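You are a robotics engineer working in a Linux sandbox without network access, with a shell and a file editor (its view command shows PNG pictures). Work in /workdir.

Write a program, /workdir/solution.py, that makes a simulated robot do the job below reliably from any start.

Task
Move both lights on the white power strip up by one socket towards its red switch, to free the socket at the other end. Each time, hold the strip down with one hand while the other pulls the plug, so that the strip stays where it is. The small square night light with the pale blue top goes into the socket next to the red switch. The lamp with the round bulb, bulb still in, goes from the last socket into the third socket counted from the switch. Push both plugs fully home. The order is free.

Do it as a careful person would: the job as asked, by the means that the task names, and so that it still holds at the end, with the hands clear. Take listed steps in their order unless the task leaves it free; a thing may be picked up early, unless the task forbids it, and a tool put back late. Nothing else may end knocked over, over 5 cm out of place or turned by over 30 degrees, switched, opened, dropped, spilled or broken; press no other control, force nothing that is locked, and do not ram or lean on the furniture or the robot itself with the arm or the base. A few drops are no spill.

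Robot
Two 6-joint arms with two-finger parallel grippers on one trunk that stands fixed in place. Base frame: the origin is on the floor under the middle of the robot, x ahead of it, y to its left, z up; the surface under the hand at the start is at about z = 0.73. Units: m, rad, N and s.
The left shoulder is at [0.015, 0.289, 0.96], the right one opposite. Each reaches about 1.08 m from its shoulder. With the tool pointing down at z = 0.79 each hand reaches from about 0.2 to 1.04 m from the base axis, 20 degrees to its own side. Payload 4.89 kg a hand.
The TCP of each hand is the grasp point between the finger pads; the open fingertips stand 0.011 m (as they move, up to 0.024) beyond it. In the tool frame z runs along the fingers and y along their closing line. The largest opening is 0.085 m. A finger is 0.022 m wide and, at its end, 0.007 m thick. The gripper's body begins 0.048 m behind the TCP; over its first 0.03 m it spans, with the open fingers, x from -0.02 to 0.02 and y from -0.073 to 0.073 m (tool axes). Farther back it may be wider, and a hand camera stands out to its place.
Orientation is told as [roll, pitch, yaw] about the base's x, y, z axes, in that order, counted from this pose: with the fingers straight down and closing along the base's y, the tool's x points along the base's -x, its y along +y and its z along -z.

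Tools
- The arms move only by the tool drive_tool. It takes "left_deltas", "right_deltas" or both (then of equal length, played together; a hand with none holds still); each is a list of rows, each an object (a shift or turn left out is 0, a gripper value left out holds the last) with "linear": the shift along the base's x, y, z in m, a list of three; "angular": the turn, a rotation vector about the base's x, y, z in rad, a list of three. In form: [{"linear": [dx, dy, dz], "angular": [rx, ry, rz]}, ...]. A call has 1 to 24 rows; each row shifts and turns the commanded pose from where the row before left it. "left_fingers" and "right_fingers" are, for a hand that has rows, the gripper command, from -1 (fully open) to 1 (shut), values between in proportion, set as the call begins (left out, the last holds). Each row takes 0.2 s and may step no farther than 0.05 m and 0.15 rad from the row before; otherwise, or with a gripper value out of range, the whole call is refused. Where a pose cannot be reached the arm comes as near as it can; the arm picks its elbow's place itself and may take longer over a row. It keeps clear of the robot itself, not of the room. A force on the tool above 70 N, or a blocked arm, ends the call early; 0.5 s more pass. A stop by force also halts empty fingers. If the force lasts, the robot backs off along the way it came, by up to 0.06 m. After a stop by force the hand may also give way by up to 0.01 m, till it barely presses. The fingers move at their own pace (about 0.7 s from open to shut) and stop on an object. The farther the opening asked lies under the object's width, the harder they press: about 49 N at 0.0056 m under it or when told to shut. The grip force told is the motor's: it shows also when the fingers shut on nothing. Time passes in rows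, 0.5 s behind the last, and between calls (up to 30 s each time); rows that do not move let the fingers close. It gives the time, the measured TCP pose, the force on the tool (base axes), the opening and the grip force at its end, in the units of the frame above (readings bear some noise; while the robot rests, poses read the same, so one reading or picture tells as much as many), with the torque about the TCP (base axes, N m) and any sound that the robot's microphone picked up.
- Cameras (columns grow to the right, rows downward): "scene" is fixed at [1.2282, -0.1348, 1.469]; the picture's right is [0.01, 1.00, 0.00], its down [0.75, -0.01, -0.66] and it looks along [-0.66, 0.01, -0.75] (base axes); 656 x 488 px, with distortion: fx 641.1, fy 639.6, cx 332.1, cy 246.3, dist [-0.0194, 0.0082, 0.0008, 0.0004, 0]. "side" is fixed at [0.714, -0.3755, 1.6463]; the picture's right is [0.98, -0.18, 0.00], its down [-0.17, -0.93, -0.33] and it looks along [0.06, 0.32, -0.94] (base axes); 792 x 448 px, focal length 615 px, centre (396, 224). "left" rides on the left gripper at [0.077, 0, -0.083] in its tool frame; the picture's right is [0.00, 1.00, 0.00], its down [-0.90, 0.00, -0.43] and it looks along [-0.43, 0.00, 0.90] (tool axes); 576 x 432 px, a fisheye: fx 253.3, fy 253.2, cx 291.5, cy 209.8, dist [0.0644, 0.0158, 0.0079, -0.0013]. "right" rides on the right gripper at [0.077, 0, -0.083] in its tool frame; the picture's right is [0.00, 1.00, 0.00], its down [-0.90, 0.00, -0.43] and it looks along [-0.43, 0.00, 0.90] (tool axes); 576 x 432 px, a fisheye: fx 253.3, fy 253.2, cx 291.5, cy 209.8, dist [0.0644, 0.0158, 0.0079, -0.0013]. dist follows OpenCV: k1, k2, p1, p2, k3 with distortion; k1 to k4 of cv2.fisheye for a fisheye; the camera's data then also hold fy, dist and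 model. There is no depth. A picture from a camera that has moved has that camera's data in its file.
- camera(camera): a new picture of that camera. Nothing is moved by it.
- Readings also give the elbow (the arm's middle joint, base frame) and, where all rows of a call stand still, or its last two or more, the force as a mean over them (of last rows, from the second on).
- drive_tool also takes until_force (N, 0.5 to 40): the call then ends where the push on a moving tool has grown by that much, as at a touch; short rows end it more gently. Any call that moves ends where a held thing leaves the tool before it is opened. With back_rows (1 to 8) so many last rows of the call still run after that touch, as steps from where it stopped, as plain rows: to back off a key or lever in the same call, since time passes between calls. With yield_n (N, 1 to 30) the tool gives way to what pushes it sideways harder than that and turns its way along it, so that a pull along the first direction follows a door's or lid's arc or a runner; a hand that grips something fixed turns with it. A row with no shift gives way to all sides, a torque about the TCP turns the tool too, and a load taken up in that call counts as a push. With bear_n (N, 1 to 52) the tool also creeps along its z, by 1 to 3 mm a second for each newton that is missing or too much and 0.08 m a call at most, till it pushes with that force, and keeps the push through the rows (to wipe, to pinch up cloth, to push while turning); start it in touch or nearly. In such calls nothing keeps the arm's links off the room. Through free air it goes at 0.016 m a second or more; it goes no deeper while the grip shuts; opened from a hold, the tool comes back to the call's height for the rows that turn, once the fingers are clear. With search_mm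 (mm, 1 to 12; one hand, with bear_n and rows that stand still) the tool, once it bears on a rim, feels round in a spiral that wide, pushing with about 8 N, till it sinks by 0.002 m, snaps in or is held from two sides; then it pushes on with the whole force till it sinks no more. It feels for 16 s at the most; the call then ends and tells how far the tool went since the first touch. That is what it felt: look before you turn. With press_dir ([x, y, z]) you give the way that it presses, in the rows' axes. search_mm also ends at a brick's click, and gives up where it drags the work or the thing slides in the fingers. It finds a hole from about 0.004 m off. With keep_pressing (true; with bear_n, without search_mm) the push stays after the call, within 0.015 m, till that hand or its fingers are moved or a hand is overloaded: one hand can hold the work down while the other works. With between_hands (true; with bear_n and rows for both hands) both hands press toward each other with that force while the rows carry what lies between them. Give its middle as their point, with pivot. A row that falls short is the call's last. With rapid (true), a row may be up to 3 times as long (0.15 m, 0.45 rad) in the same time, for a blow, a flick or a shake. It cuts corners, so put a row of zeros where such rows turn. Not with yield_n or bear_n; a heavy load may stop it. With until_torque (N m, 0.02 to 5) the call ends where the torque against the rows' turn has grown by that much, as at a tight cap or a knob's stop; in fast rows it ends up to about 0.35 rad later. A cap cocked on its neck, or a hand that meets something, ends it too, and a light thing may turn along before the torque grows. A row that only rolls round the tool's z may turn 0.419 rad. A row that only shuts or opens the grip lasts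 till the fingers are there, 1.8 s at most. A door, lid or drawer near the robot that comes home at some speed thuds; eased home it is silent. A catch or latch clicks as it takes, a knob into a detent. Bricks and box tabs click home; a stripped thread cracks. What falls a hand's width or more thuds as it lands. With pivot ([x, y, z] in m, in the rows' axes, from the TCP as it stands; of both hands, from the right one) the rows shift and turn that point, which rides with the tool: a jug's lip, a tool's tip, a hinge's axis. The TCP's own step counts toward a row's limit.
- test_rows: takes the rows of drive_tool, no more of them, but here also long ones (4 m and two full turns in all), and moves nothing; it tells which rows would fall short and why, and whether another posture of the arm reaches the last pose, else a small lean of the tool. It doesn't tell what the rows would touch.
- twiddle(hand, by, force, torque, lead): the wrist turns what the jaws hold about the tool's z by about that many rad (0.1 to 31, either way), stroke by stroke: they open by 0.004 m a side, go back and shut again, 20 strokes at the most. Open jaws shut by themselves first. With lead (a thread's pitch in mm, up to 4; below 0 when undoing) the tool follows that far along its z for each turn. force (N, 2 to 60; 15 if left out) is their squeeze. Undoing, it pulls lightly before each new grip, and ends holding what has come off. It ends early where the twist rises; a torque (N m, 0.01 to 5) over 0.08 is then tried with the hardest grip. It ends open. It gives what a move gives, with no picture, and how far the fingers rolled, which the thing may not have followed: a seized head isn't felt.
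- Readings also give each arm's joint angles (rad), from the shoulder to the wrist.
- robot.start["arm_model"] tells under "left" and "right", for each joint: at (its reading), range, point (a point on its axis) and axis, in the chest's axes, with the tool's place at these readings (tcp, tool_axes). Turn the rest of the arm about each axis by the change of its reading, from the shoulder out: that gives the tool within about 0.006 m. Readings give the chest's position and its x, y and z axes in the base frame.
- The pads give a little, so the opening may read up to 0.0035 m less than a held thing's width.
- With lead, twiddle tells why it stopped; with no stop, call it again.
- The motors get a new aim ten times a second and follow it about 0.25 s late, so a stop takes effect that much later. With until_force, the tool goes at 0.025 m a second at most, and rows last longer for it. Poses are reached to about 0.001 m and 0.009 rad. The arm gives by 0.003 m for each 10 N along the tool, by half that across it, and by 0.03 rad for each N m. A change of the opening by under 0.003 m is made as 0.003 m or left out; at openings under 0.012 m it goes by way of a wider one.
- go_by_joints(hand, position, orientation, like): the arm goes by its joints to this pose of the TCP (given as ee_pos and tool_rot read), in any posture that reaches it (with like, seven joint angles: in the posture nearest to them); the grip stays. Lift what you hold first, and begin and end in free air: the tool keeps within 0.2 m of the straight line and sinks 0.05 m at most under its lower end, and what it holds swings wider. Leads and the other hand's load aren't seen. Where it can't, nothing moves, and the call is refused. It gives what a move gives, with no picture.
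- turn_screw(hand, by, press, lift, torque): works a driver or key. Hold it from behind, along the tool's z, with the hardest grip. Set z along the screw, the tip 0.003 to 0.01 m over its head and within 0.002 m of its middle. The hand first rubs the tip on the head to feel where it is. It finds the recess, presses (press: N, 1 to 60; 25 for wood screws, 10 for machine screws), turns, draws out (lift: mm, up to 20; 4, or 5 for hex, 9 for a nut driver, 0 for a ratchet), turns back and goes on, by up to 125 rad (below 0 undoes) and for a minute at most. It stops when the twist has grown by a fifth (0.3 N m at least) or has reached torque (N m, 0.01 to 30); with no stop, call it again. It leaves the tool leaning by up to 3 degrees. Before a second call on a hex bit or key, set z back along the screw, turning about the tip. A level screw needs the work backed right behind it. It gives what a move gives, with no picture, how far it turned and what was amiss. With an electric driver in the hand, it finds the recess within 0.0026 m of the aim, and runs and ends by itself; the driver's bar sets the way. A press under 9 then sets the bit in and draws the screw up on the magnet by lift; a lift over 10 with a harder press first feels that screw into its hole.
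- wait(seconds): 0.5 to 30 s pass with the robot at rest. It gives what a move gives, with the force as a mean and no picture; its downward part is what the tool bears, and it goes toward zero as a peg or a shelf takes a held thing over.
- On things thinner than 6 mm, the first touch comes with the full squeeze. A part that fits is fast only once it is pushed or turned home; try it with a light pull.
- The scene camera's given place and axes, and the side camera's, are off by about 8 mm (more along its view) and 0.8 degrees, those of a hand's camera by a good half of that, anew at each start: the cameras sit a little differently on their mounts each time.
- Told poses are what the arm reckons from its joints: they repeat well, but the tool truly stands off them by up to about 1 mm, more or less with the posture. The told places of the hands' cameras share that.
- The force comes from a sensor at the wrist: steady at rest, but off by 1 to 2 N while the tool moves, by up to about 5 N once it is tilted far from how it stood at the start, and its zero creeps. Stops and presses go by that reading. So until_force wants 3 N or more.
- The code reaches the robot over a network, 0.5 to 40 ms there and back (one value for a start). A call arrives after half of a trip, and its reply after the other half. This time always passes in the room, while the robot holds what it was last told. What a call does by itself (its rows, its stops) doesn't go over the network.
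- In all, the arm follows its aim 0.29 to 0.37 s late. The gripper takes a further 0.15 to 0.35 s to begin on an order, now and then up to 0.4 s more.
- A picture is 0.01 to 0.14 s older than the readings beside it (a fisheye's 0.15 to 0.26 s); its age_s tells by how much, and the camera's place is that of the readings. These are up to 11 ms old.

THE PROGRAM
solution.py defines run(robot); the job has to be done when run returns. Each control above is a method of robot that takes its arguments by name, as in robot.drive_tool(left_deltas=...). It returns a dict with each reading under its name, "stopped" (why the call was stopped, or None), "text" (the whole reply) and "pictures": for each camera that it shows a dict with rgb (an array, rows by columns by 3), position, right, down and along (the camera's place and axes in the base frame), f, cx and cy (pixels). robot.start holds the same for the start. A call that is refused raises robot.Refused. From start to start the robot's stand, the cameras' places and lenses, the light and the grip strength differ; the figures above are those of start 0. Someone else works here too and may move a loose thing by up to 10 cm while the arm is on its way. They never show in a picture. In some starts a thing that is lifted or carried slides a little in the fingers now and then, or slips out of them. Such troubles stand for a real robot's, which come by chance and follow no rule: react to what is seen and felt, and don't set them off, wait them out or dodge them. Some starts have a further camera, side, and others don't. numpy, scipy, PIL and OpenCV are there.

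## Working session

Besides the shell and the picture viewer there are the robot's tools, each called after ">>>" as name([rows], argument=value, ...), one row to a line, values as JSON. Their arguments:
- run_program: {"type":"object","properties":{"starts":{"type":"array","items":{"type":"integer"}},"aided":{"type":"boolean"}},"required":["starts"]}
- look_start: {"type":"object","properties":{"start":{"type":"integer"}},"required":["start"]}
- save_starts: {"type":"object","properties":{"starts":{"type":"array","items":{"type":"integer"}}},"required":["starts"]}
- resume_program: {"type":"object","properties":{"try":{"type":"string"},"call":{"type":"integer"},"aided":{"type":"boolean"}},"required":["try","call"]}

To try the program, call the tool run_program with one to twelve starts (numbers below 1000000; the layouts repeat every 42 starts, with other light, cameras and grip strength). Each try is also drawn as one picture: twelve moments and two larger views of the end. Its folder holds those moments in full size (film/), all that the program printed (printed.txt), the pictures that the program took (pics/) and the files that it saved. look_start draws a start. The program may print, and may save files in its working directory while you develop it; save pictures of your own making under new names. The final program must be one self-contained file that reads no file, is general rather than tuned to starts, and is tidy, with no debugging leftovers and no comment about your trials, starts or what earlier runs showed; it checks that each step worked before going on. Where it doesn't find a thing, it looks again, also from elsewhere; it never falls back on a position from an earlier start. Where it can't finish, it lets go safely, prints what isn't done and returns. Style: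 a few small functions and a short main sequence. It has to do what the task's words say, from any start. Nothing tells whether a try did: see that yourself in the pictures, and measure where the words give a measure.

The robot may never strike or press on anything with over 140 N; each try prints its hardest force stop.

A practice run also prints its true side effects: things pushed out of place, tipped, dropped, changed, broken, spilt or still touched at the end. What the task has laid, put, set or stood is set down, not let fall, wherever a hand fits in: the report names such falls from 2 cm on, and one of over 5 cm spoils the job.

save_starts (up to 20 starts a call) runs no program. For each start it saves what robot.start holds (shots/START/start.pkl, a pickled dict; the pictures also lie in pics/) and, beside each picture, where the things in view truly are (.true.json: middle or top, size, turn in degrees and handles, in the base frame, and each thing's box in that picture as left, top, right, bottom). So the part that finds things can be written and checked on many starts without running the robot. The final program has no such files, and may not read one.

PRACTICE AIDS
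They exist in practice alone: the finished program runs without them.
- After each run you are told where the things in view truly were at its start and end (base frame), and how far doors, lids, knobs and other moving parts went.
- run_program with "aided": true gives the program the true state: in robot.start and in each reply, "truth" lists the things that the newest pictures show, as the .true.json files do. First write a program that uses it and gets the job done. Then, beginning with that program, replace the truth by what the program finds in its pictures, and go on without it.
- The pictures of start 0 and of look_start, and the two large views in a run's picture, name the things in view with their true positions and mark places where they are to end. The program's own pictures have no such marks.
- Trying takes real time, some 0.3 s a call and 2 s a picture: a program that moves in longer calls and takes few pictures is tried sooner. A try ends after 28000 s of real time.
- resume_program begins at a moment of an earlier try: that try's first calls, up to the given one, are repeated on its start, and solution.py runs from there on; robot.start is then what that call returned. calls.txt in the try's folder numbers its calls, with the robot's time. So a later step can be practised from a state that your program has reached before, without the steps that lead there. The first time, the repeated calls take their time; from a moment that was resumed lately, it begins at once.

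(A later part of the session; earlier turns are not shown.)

```bash
cd /workdir; ls; ls runs | tail -20; cat dev/main.py
```

```text
__pycache__
dev
pics
runs
shots
solution.py
start0
summ.py
009_start7
009_start8
010_start5
011_start30
011_start31
011_start32
012_start100
012_start101
012_start102
012_start103
012_start104
012_start105
012_start106
012_start107
012_start108
012_start109
012_start110
012_start111
013_start108
013_start112
"""Moves the night light and the lamp up by one socket on the power strip.

The strip is found by its socket rims, its red switch and the night light's blue top. For each
plug the left hand presses the strip onto the table while the right hand pulls the plug; the right
hand then carries it over the next socket and pushes it home. Units: m, rad, N; leans in degrees.
"""
import itertools
from typing import NamedTuple

import cv2
import numpy as np
from scipy.optimize import least_squares
from scipy.spatial.transform import Rotation

UP = np.array([0.0, 0.0, 1.0])
FINGERS_DOWN = np.diag([-1.0, 1.0, -1.0])
FINGER_EDGE = np.array([0.011, 0.0, 0.024])  # lowest edge of shut, leaning fingers, in tool axes
WIDEST = 0.085

# The strip. Places on it are told along its axis from its middle, and in height over its top.
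STRIP_TOP = 0.73 + 0.04
SOCKETS = {1, 2, 3, 4}  # counted from the switch
PITCH = 0.051
SOCKET_RADIUS = 0.019
SWITCH_ALONG, SWITCH_HEIGHT = 0.0966, 0.0044
BLUE_RADIUS, BLUE_HEIGHT = 0.023, 0.030
CLEAR_Z = STRIP_TOP + 0.24  # a hand passes over the bulb at this z, also with a plug in it
LIFT = 0.048  # takes a plug's pins well clear of the strip's top
PINS_IN = 0.014  # a plug that stands less proud than this has its pins in their holes
LOOSE = 0.01  # about how proud a plug stands that is in a socket but not home

HOLD_FORCE = 55
STILL = 0.008  # a strip that seems to have moved less than this is where it was
CELL = 0.001  # size of a pixel in a plan view


class Plug(NamedTuple):
    name: str
    source: int
    target: int
    width: float
    gap: float  # opening of the fingers as they go round it
    grip_height: float
    grip_lean: tuple  # azimuth (from square to the strip) and tilt of the right hand
    hold_along: float  # where the left hand presses
    hold_lean: tuple
    glow_height: float
    edges: tuple  # heights of level edges on its side; 1 if it is lighter above the edge, else -1


NIGHT_LIGHT = Plug('night light', source=2, target=1, width=0.049, gap=0.062, grip_height=0.029, grip_lean=(0, 30),
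                   hold_along=0.076, hold_lean=(-80, 35), glow_height=0.034, edges=((0.029, -1),))
LAMP = Plug('lamp', source=4, target=3, width=0.041, gap=0.066, grip_height=0.032, grip_lean=(25, 55),
            hold_along=-0.0255, hold_lean=(-65, 36), glow_height=0.112, edges=((0.0028, -1), (0.0052, 1)))


class Trouble(Exception):
    """A step did not work."""


def socket_along(number):
    return (2 - number) * PITCH


def on_strip(pose, along, height=0.0):
    x, y, z, heading = pose
    return np.array([x + along * np.cos(heading), y + along * np.sin(heading), z + height])


def spin(angle):
    return Rotation.from_euler('z', angle).as_matrix()


def raised(pose, height):
    """The hand pose (position, rotation), lifted to that height if it lies lower."""
    position, rotation = pose
    return np.r_[position[:2], max(position[2], height)], rotation


# ---------------------------------------------------------------- pictures

def project(picture, mount, points):
    """Pixels of points in the room; mount is the camera's shift and turn from its told place."""
    axes = np.array([picture['right'], picture['down'], picture['along']])
    axes = Rotation.from_rotvec(mount[3:]).as_matrix() @ axes
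    seen = (points - picture['position']) @ axes.T + mount[:3]
    radius = np.hypot(seen[..., 0], seen[..., 1]) + 1e-12
    k = picture.get('dist', np.zeros(4))
    if picture.get('model') == 'fisheye':
        angle = np.arctan2(radius, seen[..., 2])
        bent = angle * np.polyval([*k[3::-1], 1], angle ** 2)
    else:
        slope = radius / np.maximum(seen[..., 2], 1e-3)
        bent = slope * np.polyval([k[1], k[0], 1], np.minimum(slope ** 2, 1))
    focal = [picture['f'], picture.get('fy', picture['f'])]
    return seen[..., :2] * (bent / radius)[..., None] * focal + [picture['cx'], picture['cy']]


def sample(picture, mount, points):
    """The picture's colours at a grid of points in the room."""
    pixels = np.clip(project(picture, mount, points), -9, 9999).astype(np.float32)
    return cv2.remap(picture['rgb'].astype(np.float32), pixels, None, cv2.INTER_LINEAR,
                     borderMode=cv2.BORDER_REPLICATE)


def plan_view(picture, mount, middle, reach):
    """The picture redrawn on the level plane through middle, as seen from straight above."""
    half = round(reach / CELL)
    rows, columns = np.mgrid[-half:half + 1, -half:half + 1]
    return sample(picture, mount, middle + CELL * np.stack([rows, columns, 0 * rows], -1))


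def dark_discs(image, radius, least):
    """Middles and scores of the discs of that radius that are darker than what lies round them."""
    slope = np.array(np.gradient(cv2.GaussianBlur(image, (0, 0), 0.7)))
    slope /= np.hypot(*slope) + 10
    half = int(radius / CELL) + 3
    offset = np.mgrid[-half:half + 1, -half:half + 1]
    distance = np.hypot(*offset) + 1e-9
    ring = np.exp(-(distance - radius / CELL) ** 2 / 1.2)
    score = sum(cv2.filter2D(s, -1, o / distance * ring / ring.sum()) for s, o in zip(slope, offset))
    peaks = np.argwhere((score == cv2.dilate(score, np.ones((15, 15)))) & (score > least))
    found = []
    for i, j in peaks[np.argsort(-score[tuple(peaks.T)])][:12]:
        near = score[i - 1:i + 2, j - 1:j + 2]
        if near.shape == (3, 3):
            shift = [(a - c) / (2 * (a - 2 * b + c) - 1e-9) for a, b, c in (near[:, 1], near[1])]
            found.append((np.add([i, j], shift), score[i, j]))
    return found


def red_spots(view):
    """Middles and scores of the red patches that are about as large as the switch."""
    r, g, b = np.moveaxis(view, -1, 0)
    red = (r - g > 75) & (r - b > 75) & (r > 150) & (g - b < 0.45 * (r - b))
    outlines, _ = cv2.findContours(red.astype(np.uint8), cv2.RETR_EXTERNAL, cv2.CHAIN_APPROX_NONE)
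    moments = [cv2.moments(cv2.convexHull(outline)) for outline in outlines]
    return [(np.array([m['m01'], m['m10']]) / m['m00'], 0.5)
            for m in moments if 120e-6 < m['m00'] * CELL ** 2 < 650e-6]


class Mark(NamedTuple):
    """A thing seen at place that may be the strip's feature at along and height."""
    along: float
    height: float
    place: np.ndarray
    score: float


def find_marks(picture, mount, middle, reach, plugged):
    def view(height):
        return plan_view(picture, mount, middle + height * UP, reach)

    def marks(found, along, height):
        return [Mark(along, height, middle + [*(cell * CELL - reach), height], score) for cell, score in found]

    found = marks(red_spots(view(SWITCH_HEIGHT)), SWITCH_ALONG, SWITCH_HEIGHT)
    rims = dark_discs(view(0).mean(-1), SOCKET_RADIUS, 0.15)
    for number in SOCKETS - set(plugged.values()):
        found += marks(rims, socket_along(number), 0.0)
    if NIGHT_LIGHT in plugged:
        tops = dark_discs(view(BLUE_HEIGHT) @ np.float32([1, -0.5, -0.5]), BLUE_RADIUS, 0.38)
        found += marks(tops, socket_along(plugged[NIGHT_LIGHT]), BLUE_HEIGHT)
    return found


def line_up(marks, slack, heading=None):
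    """The best set of marks that lie as the strip's features do, and the x, y and heading they give."""
    along = np.array([mark.along for mark in marks])
    place = np.array([mark.place[:2] for mark in marks])
    score = np.array([mark.score for mark in marks])
    best, chosen, pose = 0, [], None
    for i, j in itertools.permutations(range(len(marks)), 2):
        gap, step = along[j] - along[i], place[j] - place[i]
        angle = np.arctan2(step[1], step[0])
        if gap <= 0 or abs(np.hypot(*step) - gap) > slack or (heading is not None and np.cos(angle - heading) < 0):
            continue
        way = step / np.hypot(*step)
        middle = (place[i] + place[j] - (along[i] + along[j]) * way) / 2
        miss = np.hypot(*(middle + along[:, None] * way - place).T) / slack
        worth = score * (1 - miss ** 2 / 2) * (miss < 1)
        used = [max(np.flatnonzero(along == feature), key=worth.__getitem__) for feature in set(along)]
        if worth[used].sum() > best:
            best, chosen, pose = worth[used].sum(), [marks[k] for k in used if worth[k] > 0], (*middle, angle)
    return chosen, pose


def plug_sag(picture, mount, plug, foot):
    """How much lower a held plug hangs than with its foot there; None if its edges don't show."""
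    heights, sags = np.arange(-0.03, 0.045, 0.0005), np.arange(-0.009, 0.028, 0.0005)
    towards = picture['position'] - foot
    angles = np.arctan2(towards[1], towards[0]) + np.linspace(-0.7, 0.7, 29)
    arc = plug.width / 2 * np.stack([np.cos(angles), np.sin(angles), 0 * angles], -1)
    side = np.log(sample(picture, mount, foot + arc + heights[:, None, None] * UP).mean(-1) + 30)
    slope = np.median(np.gradient(cv2.GaussianBlur(side, (0, 0), 1.2), axis=0), axis=1)
    score = np.min([sign * np.interp(height - sags, heights, slope) for height, sign in plug.edges], axis=0)
    return sags[np.argmax(score)] if score.max() > 0.012 else None


def pixel_errors(sightings, pose, mount):
    return np.array([project(picture, mount, on_strip(pose, mark.along, mark.height)) - pixel
                     for picture, mark, pixel in sightings])


def fit(sightings, pose, mount, calibrate):
    """The strip's pose, and if asked the camera's mount, that best explain the sightings."""
    spread = np.array([[1.2 if mark.height else 0.5] for _, mark, _ in sightings])
    free = np.arange(10) if calibrate else np.array([0, 1, 3])

    def unpack(values):
        state = np.r_[pose, mount]
        state[free] = values
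        return state[:4], state[4:]

    def errors(values):
        new_pose, new_mount = unpack(values)
        return np.r_[np.ravel(pixel_errors(sightings, new_pose, new_mount) / spread),
                     (new_pose[2] - STRIP_TOP) / 0.001, new_mount / [0.004, 0.004, 0.008, 0.008, 0.008, 0.008]]

    return unpack(least_squares(errors, np.r_[pose, mount][free], loss='soft_l1', x_scale=0.001).x)


# ---------------------------------------------------------------- the arms

class Arms:
    """Moves of the two hands, and the latest readings."""

    def __init__(self, robot):
        self.robot = robot
        self.now = robot.start
        self.zero = {}
        self.heard = ''
        self.holding_strip = False
        self.shut_on = None

    def pos(self, hand):
        return np.array(self.now[f'{hand}_ee_pos'])

    def rot(self, hand):
        return Rotation.from_euler('xyz', self.now[f'{hand}_tool_rot']).as_matrix() @ FINGERS_DOWN

    def pose(self, hand):
        return self.pos(hand), self.rot(hand)

    def load(self, hand):
        return np.array(self.now[f'{hand}_contact_force']) - self.zero[hand]

    def has_plug(self):
        return self.shut_on is not None and abs(self.now['right_opening'] - self.shut_on.width) < 0.005

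    def check_grip(self):
        if not self.has_plug():
            raise Trouble(f'the {self.shut_on.name} is not in the hand')

    def picture(self, camera='right'):
        self.now = self.robot.wait(seconds=0.5)
        return self.robot.camera(camera=camera)['pictures'][camera]

    def drive(self, **arguments):
        self.now = self.robot.drive_tool(**arguments)
        self.heard += str(self.now.get('heard', ''))
        return self.now['stopped']

    def tare(self, hand):
        self.drive(**{f'{hand}_deltas': [{}] * 2})
        self.zero[hand] = np.array(self.now[f'{hand}_contact_force'])

    def fingers(self, hand, opening):
        self.drive(**{f'{hand}_deltas': [{}] * 3, f'{hand}_fingers': 1 - 2 * opening / WIDEST})

    def go(self, careful=False, **goals):
        """Takes each hand to its (position, rotation); a careful move is slow, exact and ends at a touch."""
        step, near, guard = (0.005, 0.0009, {'until_force': 7}) if careful else (0.035, 0.004, {})
        for tries_left in (4, 3, 2, 1, 0):
            shifts = {hand: goals[hand][0] - self.pos(hand) for hand in goals}
            turns = {hand: Rotation.from_matrix(goals[hand][1] @ self.rot(hand).T).as_rotvec() for hand in goals}
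            far, angle = (max(map(np.linalg.norm, gaps.values())) for gaps in (shifts, turns))
            if (far < near and angle < 0.015) or (tries_left < 2 and far < 0.004 and angle < 0.03):
                return
            count = int(np.ceil(max(far / step, angle / 0.13)))
            rows = {f'{hand}_deltas': [{'linear': (shifts[hand] / count).tolist(),
                                        'angular': (turns[hand] / count).tolist()}] * min(count, 24) for hand in goals}
            if tries_left and self.drive(**rows, **guard):
                raise Trouble(f'a move was stopped ({self.now["stopped"]})')
        raise Trouble('a hand did not reach its place')

    def shift(self, hand, by):
        self.go(**{hand: (self.pos(hand) + by, self.rot(hand))})

    def rise(self, hands=('left', 'right'), height=CLEAR_Z):
        self.go(**{hand: raised(self.pose(hand), height) for hand in hands})

    def travel(self, height=CLEAR_Z, **goals):
        """Goes up to that height, across, and down."""
        self.rise(goals, height)
        self.go(**{hand: raised(goal, height) for hand, goal in goals.items()})
        self.go(**goals)

    def touch_down(self, hand, most):
        """Sinks until the hand or its load touches something; False if nothing is there."""
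        count = min(int(np.ceil(most / 0.0025)), 24)
        return bool(self.drive(**{f'{hand}_deltas': [{'linear': [0, 0, -most / count]}] * count}, until_force=4))

    def nudge(self, hand, up):
        """A short step up or down that gives way to side forces, which would drag the strip."""
        side = np.clip(self.load(hand)[:2] * {'left': 0.0003, 'right': 0.0002}[hand], -0.003, 0.003)
        self.drive(**{f'{hand}_deltas': [{'linear': [*side.tolist(), float(up)]}]})

    def press(self, hand, force):
        """Brings the hand's downward push to that force; False if it doesn't get there."""
        for _ in range(12):
            load = self.load(hand)
            if abs(load[2] - force) < 2.5 and np.hypot(*load[:2]) < 2.5:
                break
            self.nudge(hand, np.clip((load[2] - force) * 0.00045, -0.007, 0.01))
        return abs(self.load(hand)[2] - force) < 8

    def rock(self, angle):
        """Rocks the held plug from side to side about its pins."""
        axis = np.cross(self.rot('right')[:, 1], UP)
        rows = [{'angular': (turn * angle * axis).tolist()} for turn in (1, 0, -1, -1, 0, 1)]
        self.drive(right_deltas=rows, pivot=[0, 0, -0.05])


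# ---------------------------------------------------------------- what is known of strip and plugs

class Strip:
    """The strip's pose (x, y, z of its top's middle, heading to the switch) and what is plugged into it."""

    def __init__(self, arms):
        self.arms = arms
        self.pose = None
        self.mount = np.zeros(6)
        self.plugged = {plug: plug.source for plug in (NIGHT_LIGHT, LAMP)}
        self.picture = None
        self.seen_empty = set()

    def at(self, along, height=0.0):
        return on_strip(self.pose, along, height)

    def lean(self, azimuth, tilt):
        turn = Rotation.from_euler('yz', [-tilt, azimuth - 90], degrees=True).as_matrix()
        return spin(self.pose[3]) @ turn @ FINGERS_DOWN

    def search(self):
        """Looks for the strip all over the table, with one camera after another."""
        for camera in ('scene', 'side', 'right', 'left'):
            try:
                picture = self.arms.picture(camera)
            except self.arms.robot.Refused:
                continue
            marks = find_marks(picture, np.zeros(6), np.array([0.7, 0.0, STRIP_TOP]), 0.55, self.plugged)
            marks, pose = line_up(marks, 0.007)
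            if any(mark.along == SWITCH_ALONG for mark in marks) and sum(mark.score for mark in marks) > 1.35:
                self.pose = np.insert(pose, 2, STRIP_TOP)
                return True
        return False

    def sight(self, picture):
        """The strip's features in a picture of the right hand's camera, and the rough pose they give."""
        marks = find_marks(picture, self.mount, self.pose[:3], 0.25, self.plugged)
        marks, pose = line_up(marks, 0.005, self.pose[3])
        sightings = [(picture, mark, project(picture, self.mount, mark.place)) for mark in marks]
        return sightings, np.insert(pose, 2, self.pose[2]) if marks else None

    def calibrate(self, pictures):
        """Fits the strip's pose and the camera's mount together; False if the pictures disagree."""
        self.mount = np.zeros(6)
        for _ in range(2):
            views = [view for view in map(self.sight, pictures) if len(view[0]) >= 3]
            if len(views) < len(pictures) - 1:
                return False
            sightings = [sighting for seen, _ in views for sighting in seen]
            self.pose, self.mount = fit(sightings, views[-1][1], self.mount, calibrate=True)
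        return np.sqrt(np.mean(pixel_errors(sightings, self.pose, self.mount) ** 2)) < 1.2

    def look(self):
        """Brings the pose up to date. Gives how far the strip has moved, or infinity if it isn't seen."""
        self.picture = self.arms.picture()
        sightings, pose = self.sight(self.picture)
        if not sightings:
            return np.inf
        pose, _ = fit(sightings, pose, self.mount, calibrate=False)
        moved = max(np.linalg.norm(on_strip(pose, end) - self.at(end)) for end in (-0.1, 0.1))
        if len(sightings) < 3 and moved > STILL:
            return np.inf
        self.pose = pose
        rims = {mark.along for _, mark, _ in sightings if not mark.height}
        self.seen_empty = {number for number in SOCKETS if socket_along(number) in rims}
        return moved

    def shines(self, plug):
        """Whether the last look showed the light on, which it is only with its plug fully home."""
        offsets = np.mgrid[-4:5, -4:5, :1].reshape(3, 9, 9).T * 0.002
        glow = self.at(socket_along(self.plugged[plug]), plug.glow_height)
        r, g, b = np.median(sample(self.picture, self.mount, glow + offsets), (0, 1))
        return b - r > 40 if plug is NIGHT_LIGHT else min(r, g, b) > 225


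class Grasp:
    """How a plug sits in the right hand. Its foot is level with the strip's top when it is home."""

    def __init__(self, strip, plug, foot, position, rotation):
        self.strip, self.plug = strip, plug
        self.offset = spin(-strip.pose[3]) @ (position - foot)
        self.rotation = spin(-strip.pose[3]) @ rotation
        self.sag = 0.0

    def hand_pose(self, spot, height):
        """Puts the foot that high over the new socket, and off its middle by spot (along, across)."""
        turn = spin(self.strip.pose[3])
        socket = self.strip.at(socket_along(self.plug.target), height + self.sag)
        return socket + turn @ (self.offset + [*spot, 0]), turn @ self.rotation

    def see_sag(self, arms):
        """Reads from the last look how far the plug has slid down between the fingers."""
        arms.check_grip()
        foot = arms.pos('right') - arms.rot('right') @ self.rotation.T @ self.offset
        sag = plug_sag(self.strip.picture, self.strip.mount, self.plug, foot)
        self.sag = self.sag if sag is None else sag


def grip_pose(strip, plug, back=0.0, up=0.0):
    rotation = strip.lean(*plug.grip_lean)
    return strip.at(socket_along(strip.plugged[plug]), plug.grip_height + up) - back * rotation[:, 2], rotation


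def view_pose(strip, plug):
    return grip_pose(strip, plug, back=0.07, up=0.05)


def hold_pose(strip, plug, aside=0.0, up=0.0):
    rotation = strip.lean(*plug.hold_lean)
    return strip.at(plug.hold_along + aside, up) - rotation @ FINGER_EDGE, rotation


def overview_pose(strip, tilt=15, roll=0, distance=0.21):
    rotation = strip.lean(10, tilt) @ spin(roll)
    return strip.at(0) - distance * rotation[:, 2], rotation


# ---------------------------------------------------------------- finding things

def find_strip(arms, strip):
    """Finds the strip roughly; if need be the hands move, to clear the view and to look from elsewhere."""
    if strip.search():
        return
    for x, y in ((0.45, 0.35), (0.7, 0.3), (0.7, 0.16)):
        arms.travel(left=(np.array([x, y, CLEAR_Z]), arms.rot('left')),
                    right=(np.array([x, -y, CLEAR_Z]), arms.rot('right')))
        if strip.search():
            return
    raise Trouble('the power strip was not found')


def survey(arms, strip):
    """Looks at the strip from several sides, which also tells how the hand's camera sits."""
    for _ in range(4):
        find_strip(arms, strip)
        arms.rise()
        pictures = []
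        for view in ((12, -1.3), (12, 1.3), (5, 0), (30, 0, 0.16)):
            arms.go(right=overview_pose(strip, *view))
            pictures.append(arms.picture())
        if strip.calibrate(pictures):
            return
        arms.rise()
    raise Trouble('the power strip was not seen clearly')


def still_there(arms, strip):
    """True if a look shows the strip where it was; if not, the hands rise and it is found anew."""
    if strip.look() < STILL:
        return True
    arms.rise()
    if strip.look() == np.inf:
        find_strip(arms, strip)
    return False


def look_from(arms, strip, goals):
    """Takes the hands to goals(), which are told from the strip, and follows the strip if it has moved."""
    for _ in range(5):
        arms.travel(**goals())
        if still_there(arms, strip):
            return
    raise Trouble('the power strip was not seen at rest')


def find_plug(arms, strip, plug):
    """Sees which of its two sockets a plug stands in."""
    strip.plugged.pop(plug, None)
    for tilt in (15, 30):
        look_from(arms, strip, lambda: {'right': overview_pose(strip, tilt)})
        taken = {plug.source, plug.target} - strip.seen_empty
        if len(taken) == 1:
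            strip.plugged[plug] = taken.pop()
            return
    raise Trouble(f'the {plug.name} was not found in a socket')


# ---------------------------------------------------------------- handling strip and plugs

def hold_strip(arms, strip, plug):
    """Brings the right hand before the plug and presses the strip down with the left fingertips."""
    look_from(arms, strip, lambda: {'right': view_pose(strip, plug), 'left': hold_pose(strip, plug, 0.08, 0.13)})
    arms.go(left=hold_pose(strip, plug, 0.02, 0.05))
    arms.go(careful=True, left=hold_pose(strip, plug, up=0.014))
    if not still_there(arms, strip):
        raise Trouble('the power strip was no longer in its place')
    arms.go(careful=True, left=hold_pose(strip, plug, up=0.009))
    arms.tare('left')
    touched = arms.touch_down('left', 0.017)
    if not touched or abs(arms.pos('left')[2] - hold_pose(strip, plug)[0][2]) > 0.005:
        raise Trouble('the left hand did not land on the strip')
    arms.holding_strip = True
    if not arms.press('left', HOLD_FORCE):
        raise Trouble('the strip could not be held down')


def free_strip(arms, strip):
    arms.press('left', 2)
    arms.holding_strip = False
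    arms.shift('left', 0.045 * UP)
    arms.shift('left', strip.at(0.1, 0.04) - strip.at(0))


def take_plug(arms, strip, plug):
    """Grips the plug where it stands. Gives how proud of its socket it was taken to be."""
    proud = 0.0 if strip.shines(plug) else LOOSE
    arms.fingers('right', plug.gap)
    arms.go(right=grip_pose(strip, plug, back=0.06, up=proud))
    arms.go(careful=True, right=grip_pose(strip, plug, up=proud))
    arms.tare('right')
    arms.fingers('right', 0)
    arms.shut_on = plug
    arms.check_grip()
    return proud


def release_plug(arms):
    arms.press('right', 1)
    arms.fingers('right', arms.shut_on.width + 0.01)
    arms.shut_on = None
    arms.shift('right', -0.07 * arms.rot('right')[:, 2])


def work_plug(arms, way, force, most):
    """Pulls (way 1) or pushes (way -1), yielding before each step; what sticks is rocked and tried harder."""
    arms.heard = ''
    rocks = 0
    for _ in range(45):
        arms.check_grip()
        yield
        if arms.holding_strip and arms.load('left')[2] < HOLD_FORCE - 10:
            arms.press('left', HOLD_FORCE)
        spare = min(force + 2 * rocks, most) + way * arms.load('right')[2]
        if spare > 0:
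            arms.nudge('right', way * np.clip((spare + 2) * 0.0004, 0.001, 0.0028))
        elif rocks < 10:
            arms.rock(0.04 if rocks < 3 else 0.06)
            rocks += 1
        else:
            break
    raise Trouble(f'the {arms.shut_on.name} is stuck')


def pull_plug(arms, strip, plug):
    """Takes the plug, pulls it out and lifts it."""
    proud = take_plug(arms, strip, plug)
    seated, rotation = arms.pose('right')
    for _ in work_plug(arms, 1, force=20, most=26):
        rise = arms.pos('right')[2] - seated[2]
        if 'pop' in arms.heard or (rise > 0.024 and arms.load('right')[2] > -4):
            break
        if rise < 0.008:
            seated[:2] = arms.pos('right')[:2]
    del strip.plugged[plug]
    arms.go(right=(seated + (LIFT - proud) * UP, rotation))
    strip.look()
    return Grasp(strip, plug, strip.at(socket_along(plug.source), proud), seated, rotation)


def carry_plug(arms, strip, grasp, spot):
    """Takes the plug over its new socket with the pins clear, till a look shows that all is in place."""
    for _ in range(7):
        there = still_there(arms, strip)
        if there:
            grasp.see_sag(arms)
        position, rotation = grasp.hand_pose(spot, LIFT)
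        if there and np.linalg.norm(position - arms.pos('right')) < 0.005:
            return
        arms.travel(max(position[2], arms.pos('right')[2]), right=(position, rotation))
    raise Trouble(f'the {grasp.plug.name} could not be brought over its socket')


def enter_holes(arms, strip, grasp):
    """Lowers the pins into their holes; where they stand on the socket's floor, it tries round about."""
    spots = [(radius * np.sin(angle), radius * np.cos(angle)) for radius, count in ((0, 1), (0.003, 6), (0.006, 10))
             for angle in np.linspace(0, 2 * np.pi, count, endpoint=False)]
    for spot in spots:
        carry_plug(arms, strip, grasp, spot)
        arms.go(careful=True, right=grasp.hand_pose(spot, LIFT - 0.003))
        arms.tare('right')
        touched = arms.touch_down('right', LIFT)
        arms.check_grip()
        first_touch = arms.pos('right')[2]
        if not touched:
            continue
        arms.press('right', 13)
        if arms.pos('right')[2] > first_touch - 0.004:
            strip.look()
            grasp.see_sag(arms)
        if arms.pos('right')[2] < max(first_touch - 0.004, grasp.hand_pose(spot, PINS_IN)[0][2]):
            strip.plugged[grasp.plug] = grasp.plug.target
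            return
    raise Trouble(f'the pins of the {grasp.plug.name} did not find their holes')


def push_home(arms, strip, plug):
    """Pushes until the plug snaps in, lets go of it, and sees whether the light is on."""
    lowest = grip_pose(strip, plug)[0][2] - 0.002
    for _ in work_plug(arms, -1, force=34, most=46):
        snapped = 'snap' in arms.heard
        if snapped or arms.pos('right')[2] < lowest:
            break
    arms.press('right', 31)
    release_plug(arms)
    arms.go(right=view_pose(strip, plug))
    strip.look()
    if not (snapped or strip.shines(plug)):
        raise Trouble(f'the {plug.name} is not fully home')


def withdraw(arms, strip):
    """Sets down what is held, lets go of everything and lifts both hands clear."""
    if arms.has_plug() and abs(arms.load('right')[2]) < 4:
        any(arms.touch_down('right', 0.06) for _ in range(4))
    if arms.shut_on:
        release_plug(arms)
    if arms.holding_strip:
        free_strip(arms, strip)
    arms.rise()
    if strip.pose is not None:
        arms.go(left=raised((strip.at(0.22), arms.rot('left')), CLEAR_Z))


def move_plug(arms, strip, plug):
    """After a mishap the hands let go, see where the plug stands and go on from there."""
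    for tries_left in (3, 2, 1, 0):
        try:
            if strip.plugged[plug] == plug.source:
                hold_strip(arms, strip, plug)
                grasp = pull_plug(arms, strip, plug)
                free_strip(arms, strip)
                enter_holes(arms, strip, grasp)
            else:
                look_from(arms, strip, lambda: {'right': view_pose(strip, plug)})
                if strip.shines(plug):
                    return
                take_plug(arms, strip, plug)
            return push_home(arms, strip, plug)
        except Trouble as trouble:
            if not tries_left:
                raise
            print(f'Going back to the {plug.name}: {trouble}.')
            withdraw(arms, strip)
            find_plug(arms, strip, plug)


def run(robot):
    arms = Arms(robot)
    strip = Strip(arms)
    to_do = [NIGHT_LIGHT, LAMP]
    try:
        survey(arms, strip)
        arms.fingers('left', 0)
        while to_do:
            move_plug(arms, strip, to_do[0])
            to_do.pop(0)
        withdraw(arms, strip)
        look_from(arms, strip, lambda: {'right': overview_pose(strip)})
        for plug in strip.plugged:
            print(f'The {plug.name} is in socket {plug.target} and is {"on" if strip.shines(plug) else "NOT on"}.')
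    except (Trouble, robot.Refused) as trouble:
        left_undone = ' and '.join(f'moving the {plug.name}' for plug in to_do) or 'the last check'
        print(f'Not done: {left_undone}, because {trouble}.')
    try:
        withdraw(arms, strip)
    except (Trouble, robot.Refused) as trouble:
        print(f'The hands may not be clear: {trouble}.')
```

```bash
cd /workdir; cat dev/wrap.py; cat dev/build.sh; cat dev/rep.py; cat dev/pics.py
```

```text
# ======== development wrapper (not part of the final program)
import pickle, sys, inspect, time
_run = run
LOG = []
class Proxy:
    def __init__(s, robot):
        s._r = robot; s.start = robot.start; s.Refused = robot.Refused
    def __getattr__(s, name):
        def call(**k):
            where, f = [], sys._getframe(1)
            while f and f.f_code.co_name != 'run':
                where.append(f.f_code.co_name); f = f.f_back
            if FAULT: FAULT(s._r, name, where[::-1], k)
            r = getattr(s._r, name)(**k)
            e = {a: b for a, b in r.items() if a != 'pictures'}
            if r.get('pictures'):
                e['pictures'] = {c: {**p, 'rgb': cv2.imencode('.jpg', p['rgb'], [1, 95])[1]} for c, p in r['pictures'].items()}
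            LOG.append(dict(kind=name, where=where[::-1], args=k, reply=e))
            return r
        return call
def _spy(cls, name):
    old = getattr(cls, name)
    def new(s, *a, **k):
        r = old(s, *a, **k)
        LOG.append(dict(kind='spy', name=name, result=r, pose=None if s.pose is None else s.pose.copy(), mount=s.mount.copy(), plugged={p.name: v for p, v in s.plugged.items()}))
        return r
    setattr(cls, name, new)
for _n in ('search', 'calibrate', 'look', 'shines'): _spy(Strip, _n)
_sag = plug_sag
def plug_sag(*a):
    r = _sag(*a); LOG.append(dict(kind='spy', name='sag', result=r, pose=None)); return r
FAULT = None
def run(robot):
    try:
        _run(Proxy(robot))
    finally:
        pickle.dump(LOG, open('log.pkl', 'wb'))
#!/bin/bash
# dev/build.sh [clean]  -> solution.py
cd /workdir
if [ "$1" = clean ]; then cp dev/main.py solution.py; else cat dev/main.py dev/wrap.py $1 > solution.py; fi
python -m py_compile solution.py && echo built
"""dev/rep.py RUNGLOB [v [from to]] : summary (or call list) of log.pkl"""
import sys,glob,pickle,numpy as np
np.set_printoptions(precision=1,suppress=True,linewidth=220)
def thing(r,n):
    for t in r.get('truth') or []:
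        if t['name']==n: return t
def spose(r):
    t=thing(r,'power strip')
    return t and np.r_[t['centre'][:2],t['centre'][2]+.02,np.radians((t['yaw']-45)%90+45)]
def f3(v,k=1e3): return '('+' '.join(f'{x*k:.1f}' for x in v)+')'
for d in sorted(glob.glob(sys.argv[1])):
    L=pickle.load(open(d+'/log.pkl','rb')); last=None; tr=None; n=0
    if len(sys.argv)>2:
        a,b=(int(sys.argv[3]),int(sys.argv[4])) if len(sys.argv)>3 else (0,9999)
        for e in L:
            if e['kind']!='spy': n+=1
            if not a<=n<=b: continue
            if e['kind']=='spy': print('     ',e['name'],e['result'],None if e['pose'] is None else f3(e['pose']*[1,1,1,180/np.pi/1e3])); continue
            r=e['reply']
            if e['kind']=='wait': continue
            if e['kind']=='camera':
                print(n,'cam',e['args']['camera'],*[f"{t['name'][-6:]}{f3(t['centre'])}{t.get('yaw')}/{t.get('tilt')}" for t in r.get('truth') or [] if t['name'] in ('power strip','plug-in night light','plug-in lamp holder')]); continue
            hs=[h for h in('left','right') if h+'_deltas' in e['args']]
            print(n,r['t'],'/'.join(w for w in e['where'] if w not in('drive','move_plug')),*[f"{h[0]}{f3(r[h+'_ee_pos'])} F{f3(r[h+'_contact_force'],1)} o{r[h+'_opening']*1e3:.1f}" for h in hs],f"L{r['left_contact_force'][2]:.0f}",r['stopped'] or '',*[l for l in r['text'].split('\n') if 'heard' in l])
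        continue
    errs=[];notes=[];S={}
    for e in L:
        if e['kind']=='spy':
            if e['name'] in('look','calibrate'):
                if e['result']==np.inf or (e['name']=='calibrate' and not e['result']): notes.append(f"{e['name']}FAIL@{n}")
                elif e['name']=='look' and e['result']>0.004: notes.append(f"moved{e['result']*1e3:.0f}@{n}")
                if tr is not None and e['result'] is not None: errs.append((e['pose']-tr)*[1e3,1e3,1e3,180/np.pi])
            if e['name']=='sag' and (e['result'] is None or abs(e['result'])>0.0025): notes.append(f"sag{e['result'] and round(e['result']*1e3)}@{n}")
            if e['name']=='shines' and not e['result']: notes.append(f'DARK@{n}')
            continue
        n+=1; r=e['reply']; w=e['where']
        if spose(r) is not None: tr=spose(r)
        if e['kind']!='drive_tool': continue
        last=r
        if r['stopped'] and 'touch_down' not in w: notes.append(f"STOP@{n}:{r['stopped'][:40]}")
        k=S.setdefault(len(S) if ('take_plug' in w and 'tare' in w) else len(S)-1,{}) if ('move_plug' in w and (S or ('take_plug' in w and 'tare' in w))) else {}
        Fz=r['right_contact_force'][2]; z=r['right_ee_pos'][2]
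        if 'take_plug' in w and e['args'].get('right_fingers')==1: k.setdefault('z0',z); k['grip']=r['right_grip_force']
        if 'pull_plug' in w and 'take_plug' not in w:
            k['pull']=max(k.get('pull',0),-Fz); k['hold']=min(k.get('hold',99),r['left_contact_force'][2])
            if 'rock' in w: k['rocks']=k.get('rocks',0)+1
        if 'enter_holes' in w and 'touch_down' in w: k.setdefault('touch',[]).append(round((z-k['z0'])*1e3))
        if 'push_home' in w and 'release_plug' not in w and 'take_plug' not in w and ('work_plug' in w or 'press' in w):
            k['push']=max(k.get('push',0),Fz); k['end']=(z-k['z0'])*1e3
            if 'rock' in w: k['prock']=k.get('prock',0)+1
            if 'snap' in r['text']: k['snapF']=Fz
    E=np.abs(errs).max(0) if errs else ''
    print(d.split('/')[-1],f"t{last['t']:.0f} n{n}",'maxerr',E,*notes)
    print('    ',' | '.join(' '.join(f"{a}={b:.0f}" if isinstance(b,float) else f"{a}={b}" for a,b in k.items() if a not in('z0','snapF','push')) for k in S.values()))
"""dev/pics.py RUN cols scale call.. -> pics/a.jpg ; without calls lists the camera calls"""
import pickle,sys,numpy as np,cv2
L=[e for e in pickle.load(open(sys.argv[1]+'/log.pkl','rb')) if e['kind']!='spy']
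if len(sys.argv)<3: print([(i+1,e['args']['camera'][0],e['where'][-3:][0]) for i,e in enumerate(L) if e['kind']=='camera']); sys.exit()
cols=int(sys.argv[2]); k=float(sys.argv[3]); ims=[]
for a in sys.argv[4:]:
    p=list(L[int(a)-1]['reply']['pictures'].values())[0]
    im=cv2.resize(cv2.imdecode(p['rgb'],1)[20:400,60:520],None,fx=k,fy=k,interpolation=cv2.INTER_CUBIC); cv2.putText(im,a,(5,20),0,.7,(255,0,0),2); ims.append(im)
while len(ims)%cols: ims.append(ims[0]*0)
cv2.imwrite('pics/a.jpg',np.vstack([np.hstack(ims[k:k+cols]) for k in range(0,len(ims),cols)])[...,::-1],[1,92])
```

```bash
cd /workdir; python dev/rep.py 'runs/013_*'; python dev/pics.py runs/013_start108; cat runs/013_start108/printed.txt
```

```text
013_start108 t175 n160 maxerr  DARK@159
     grip=50 pull=22 hold=55 rocks=2 touch=[12] end=-0 | grip=51 pull=23 hold=53 rocks=1 touch=[12] end=-0
013_start112 t175 n159 maxerr 
     grip=63 pull=24 hold=54 rocks=2 touch=[13] end=-1 prock=1 | grip=66 pull=22 hold=53 rocks=1 touch=[12] end=0
[(2, 's', 'new'), (5, 'r', 'survey'), (8, 'r', 'survey'), (11, 'r', 'survey'), (14, 'r', 'survey'), (20, 'r', 'new'), (24, 'r', 'new'), (51, 'r', 'new'), (60, 'r', 'new'), (63, 'r', 'new'), (70, 'r', 'new'), (85, 'r', 'new'), (90, 'r', 'new'), (96, 'r', 'new'), (121, 'r', 'new'), (129, 'r', 'new'), (132, 'r', 'new'), (153, 'r', 'new'), (159, 'r', 'new')]
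The night light is in socket 1 and is on.
The lamp is in socket 3 and is NOT on.
```

```bash
cd /workdir; python dev/pics.py runs/013_start108 3 1.2 14 85 90 153 159
```

```text
(no output)
```

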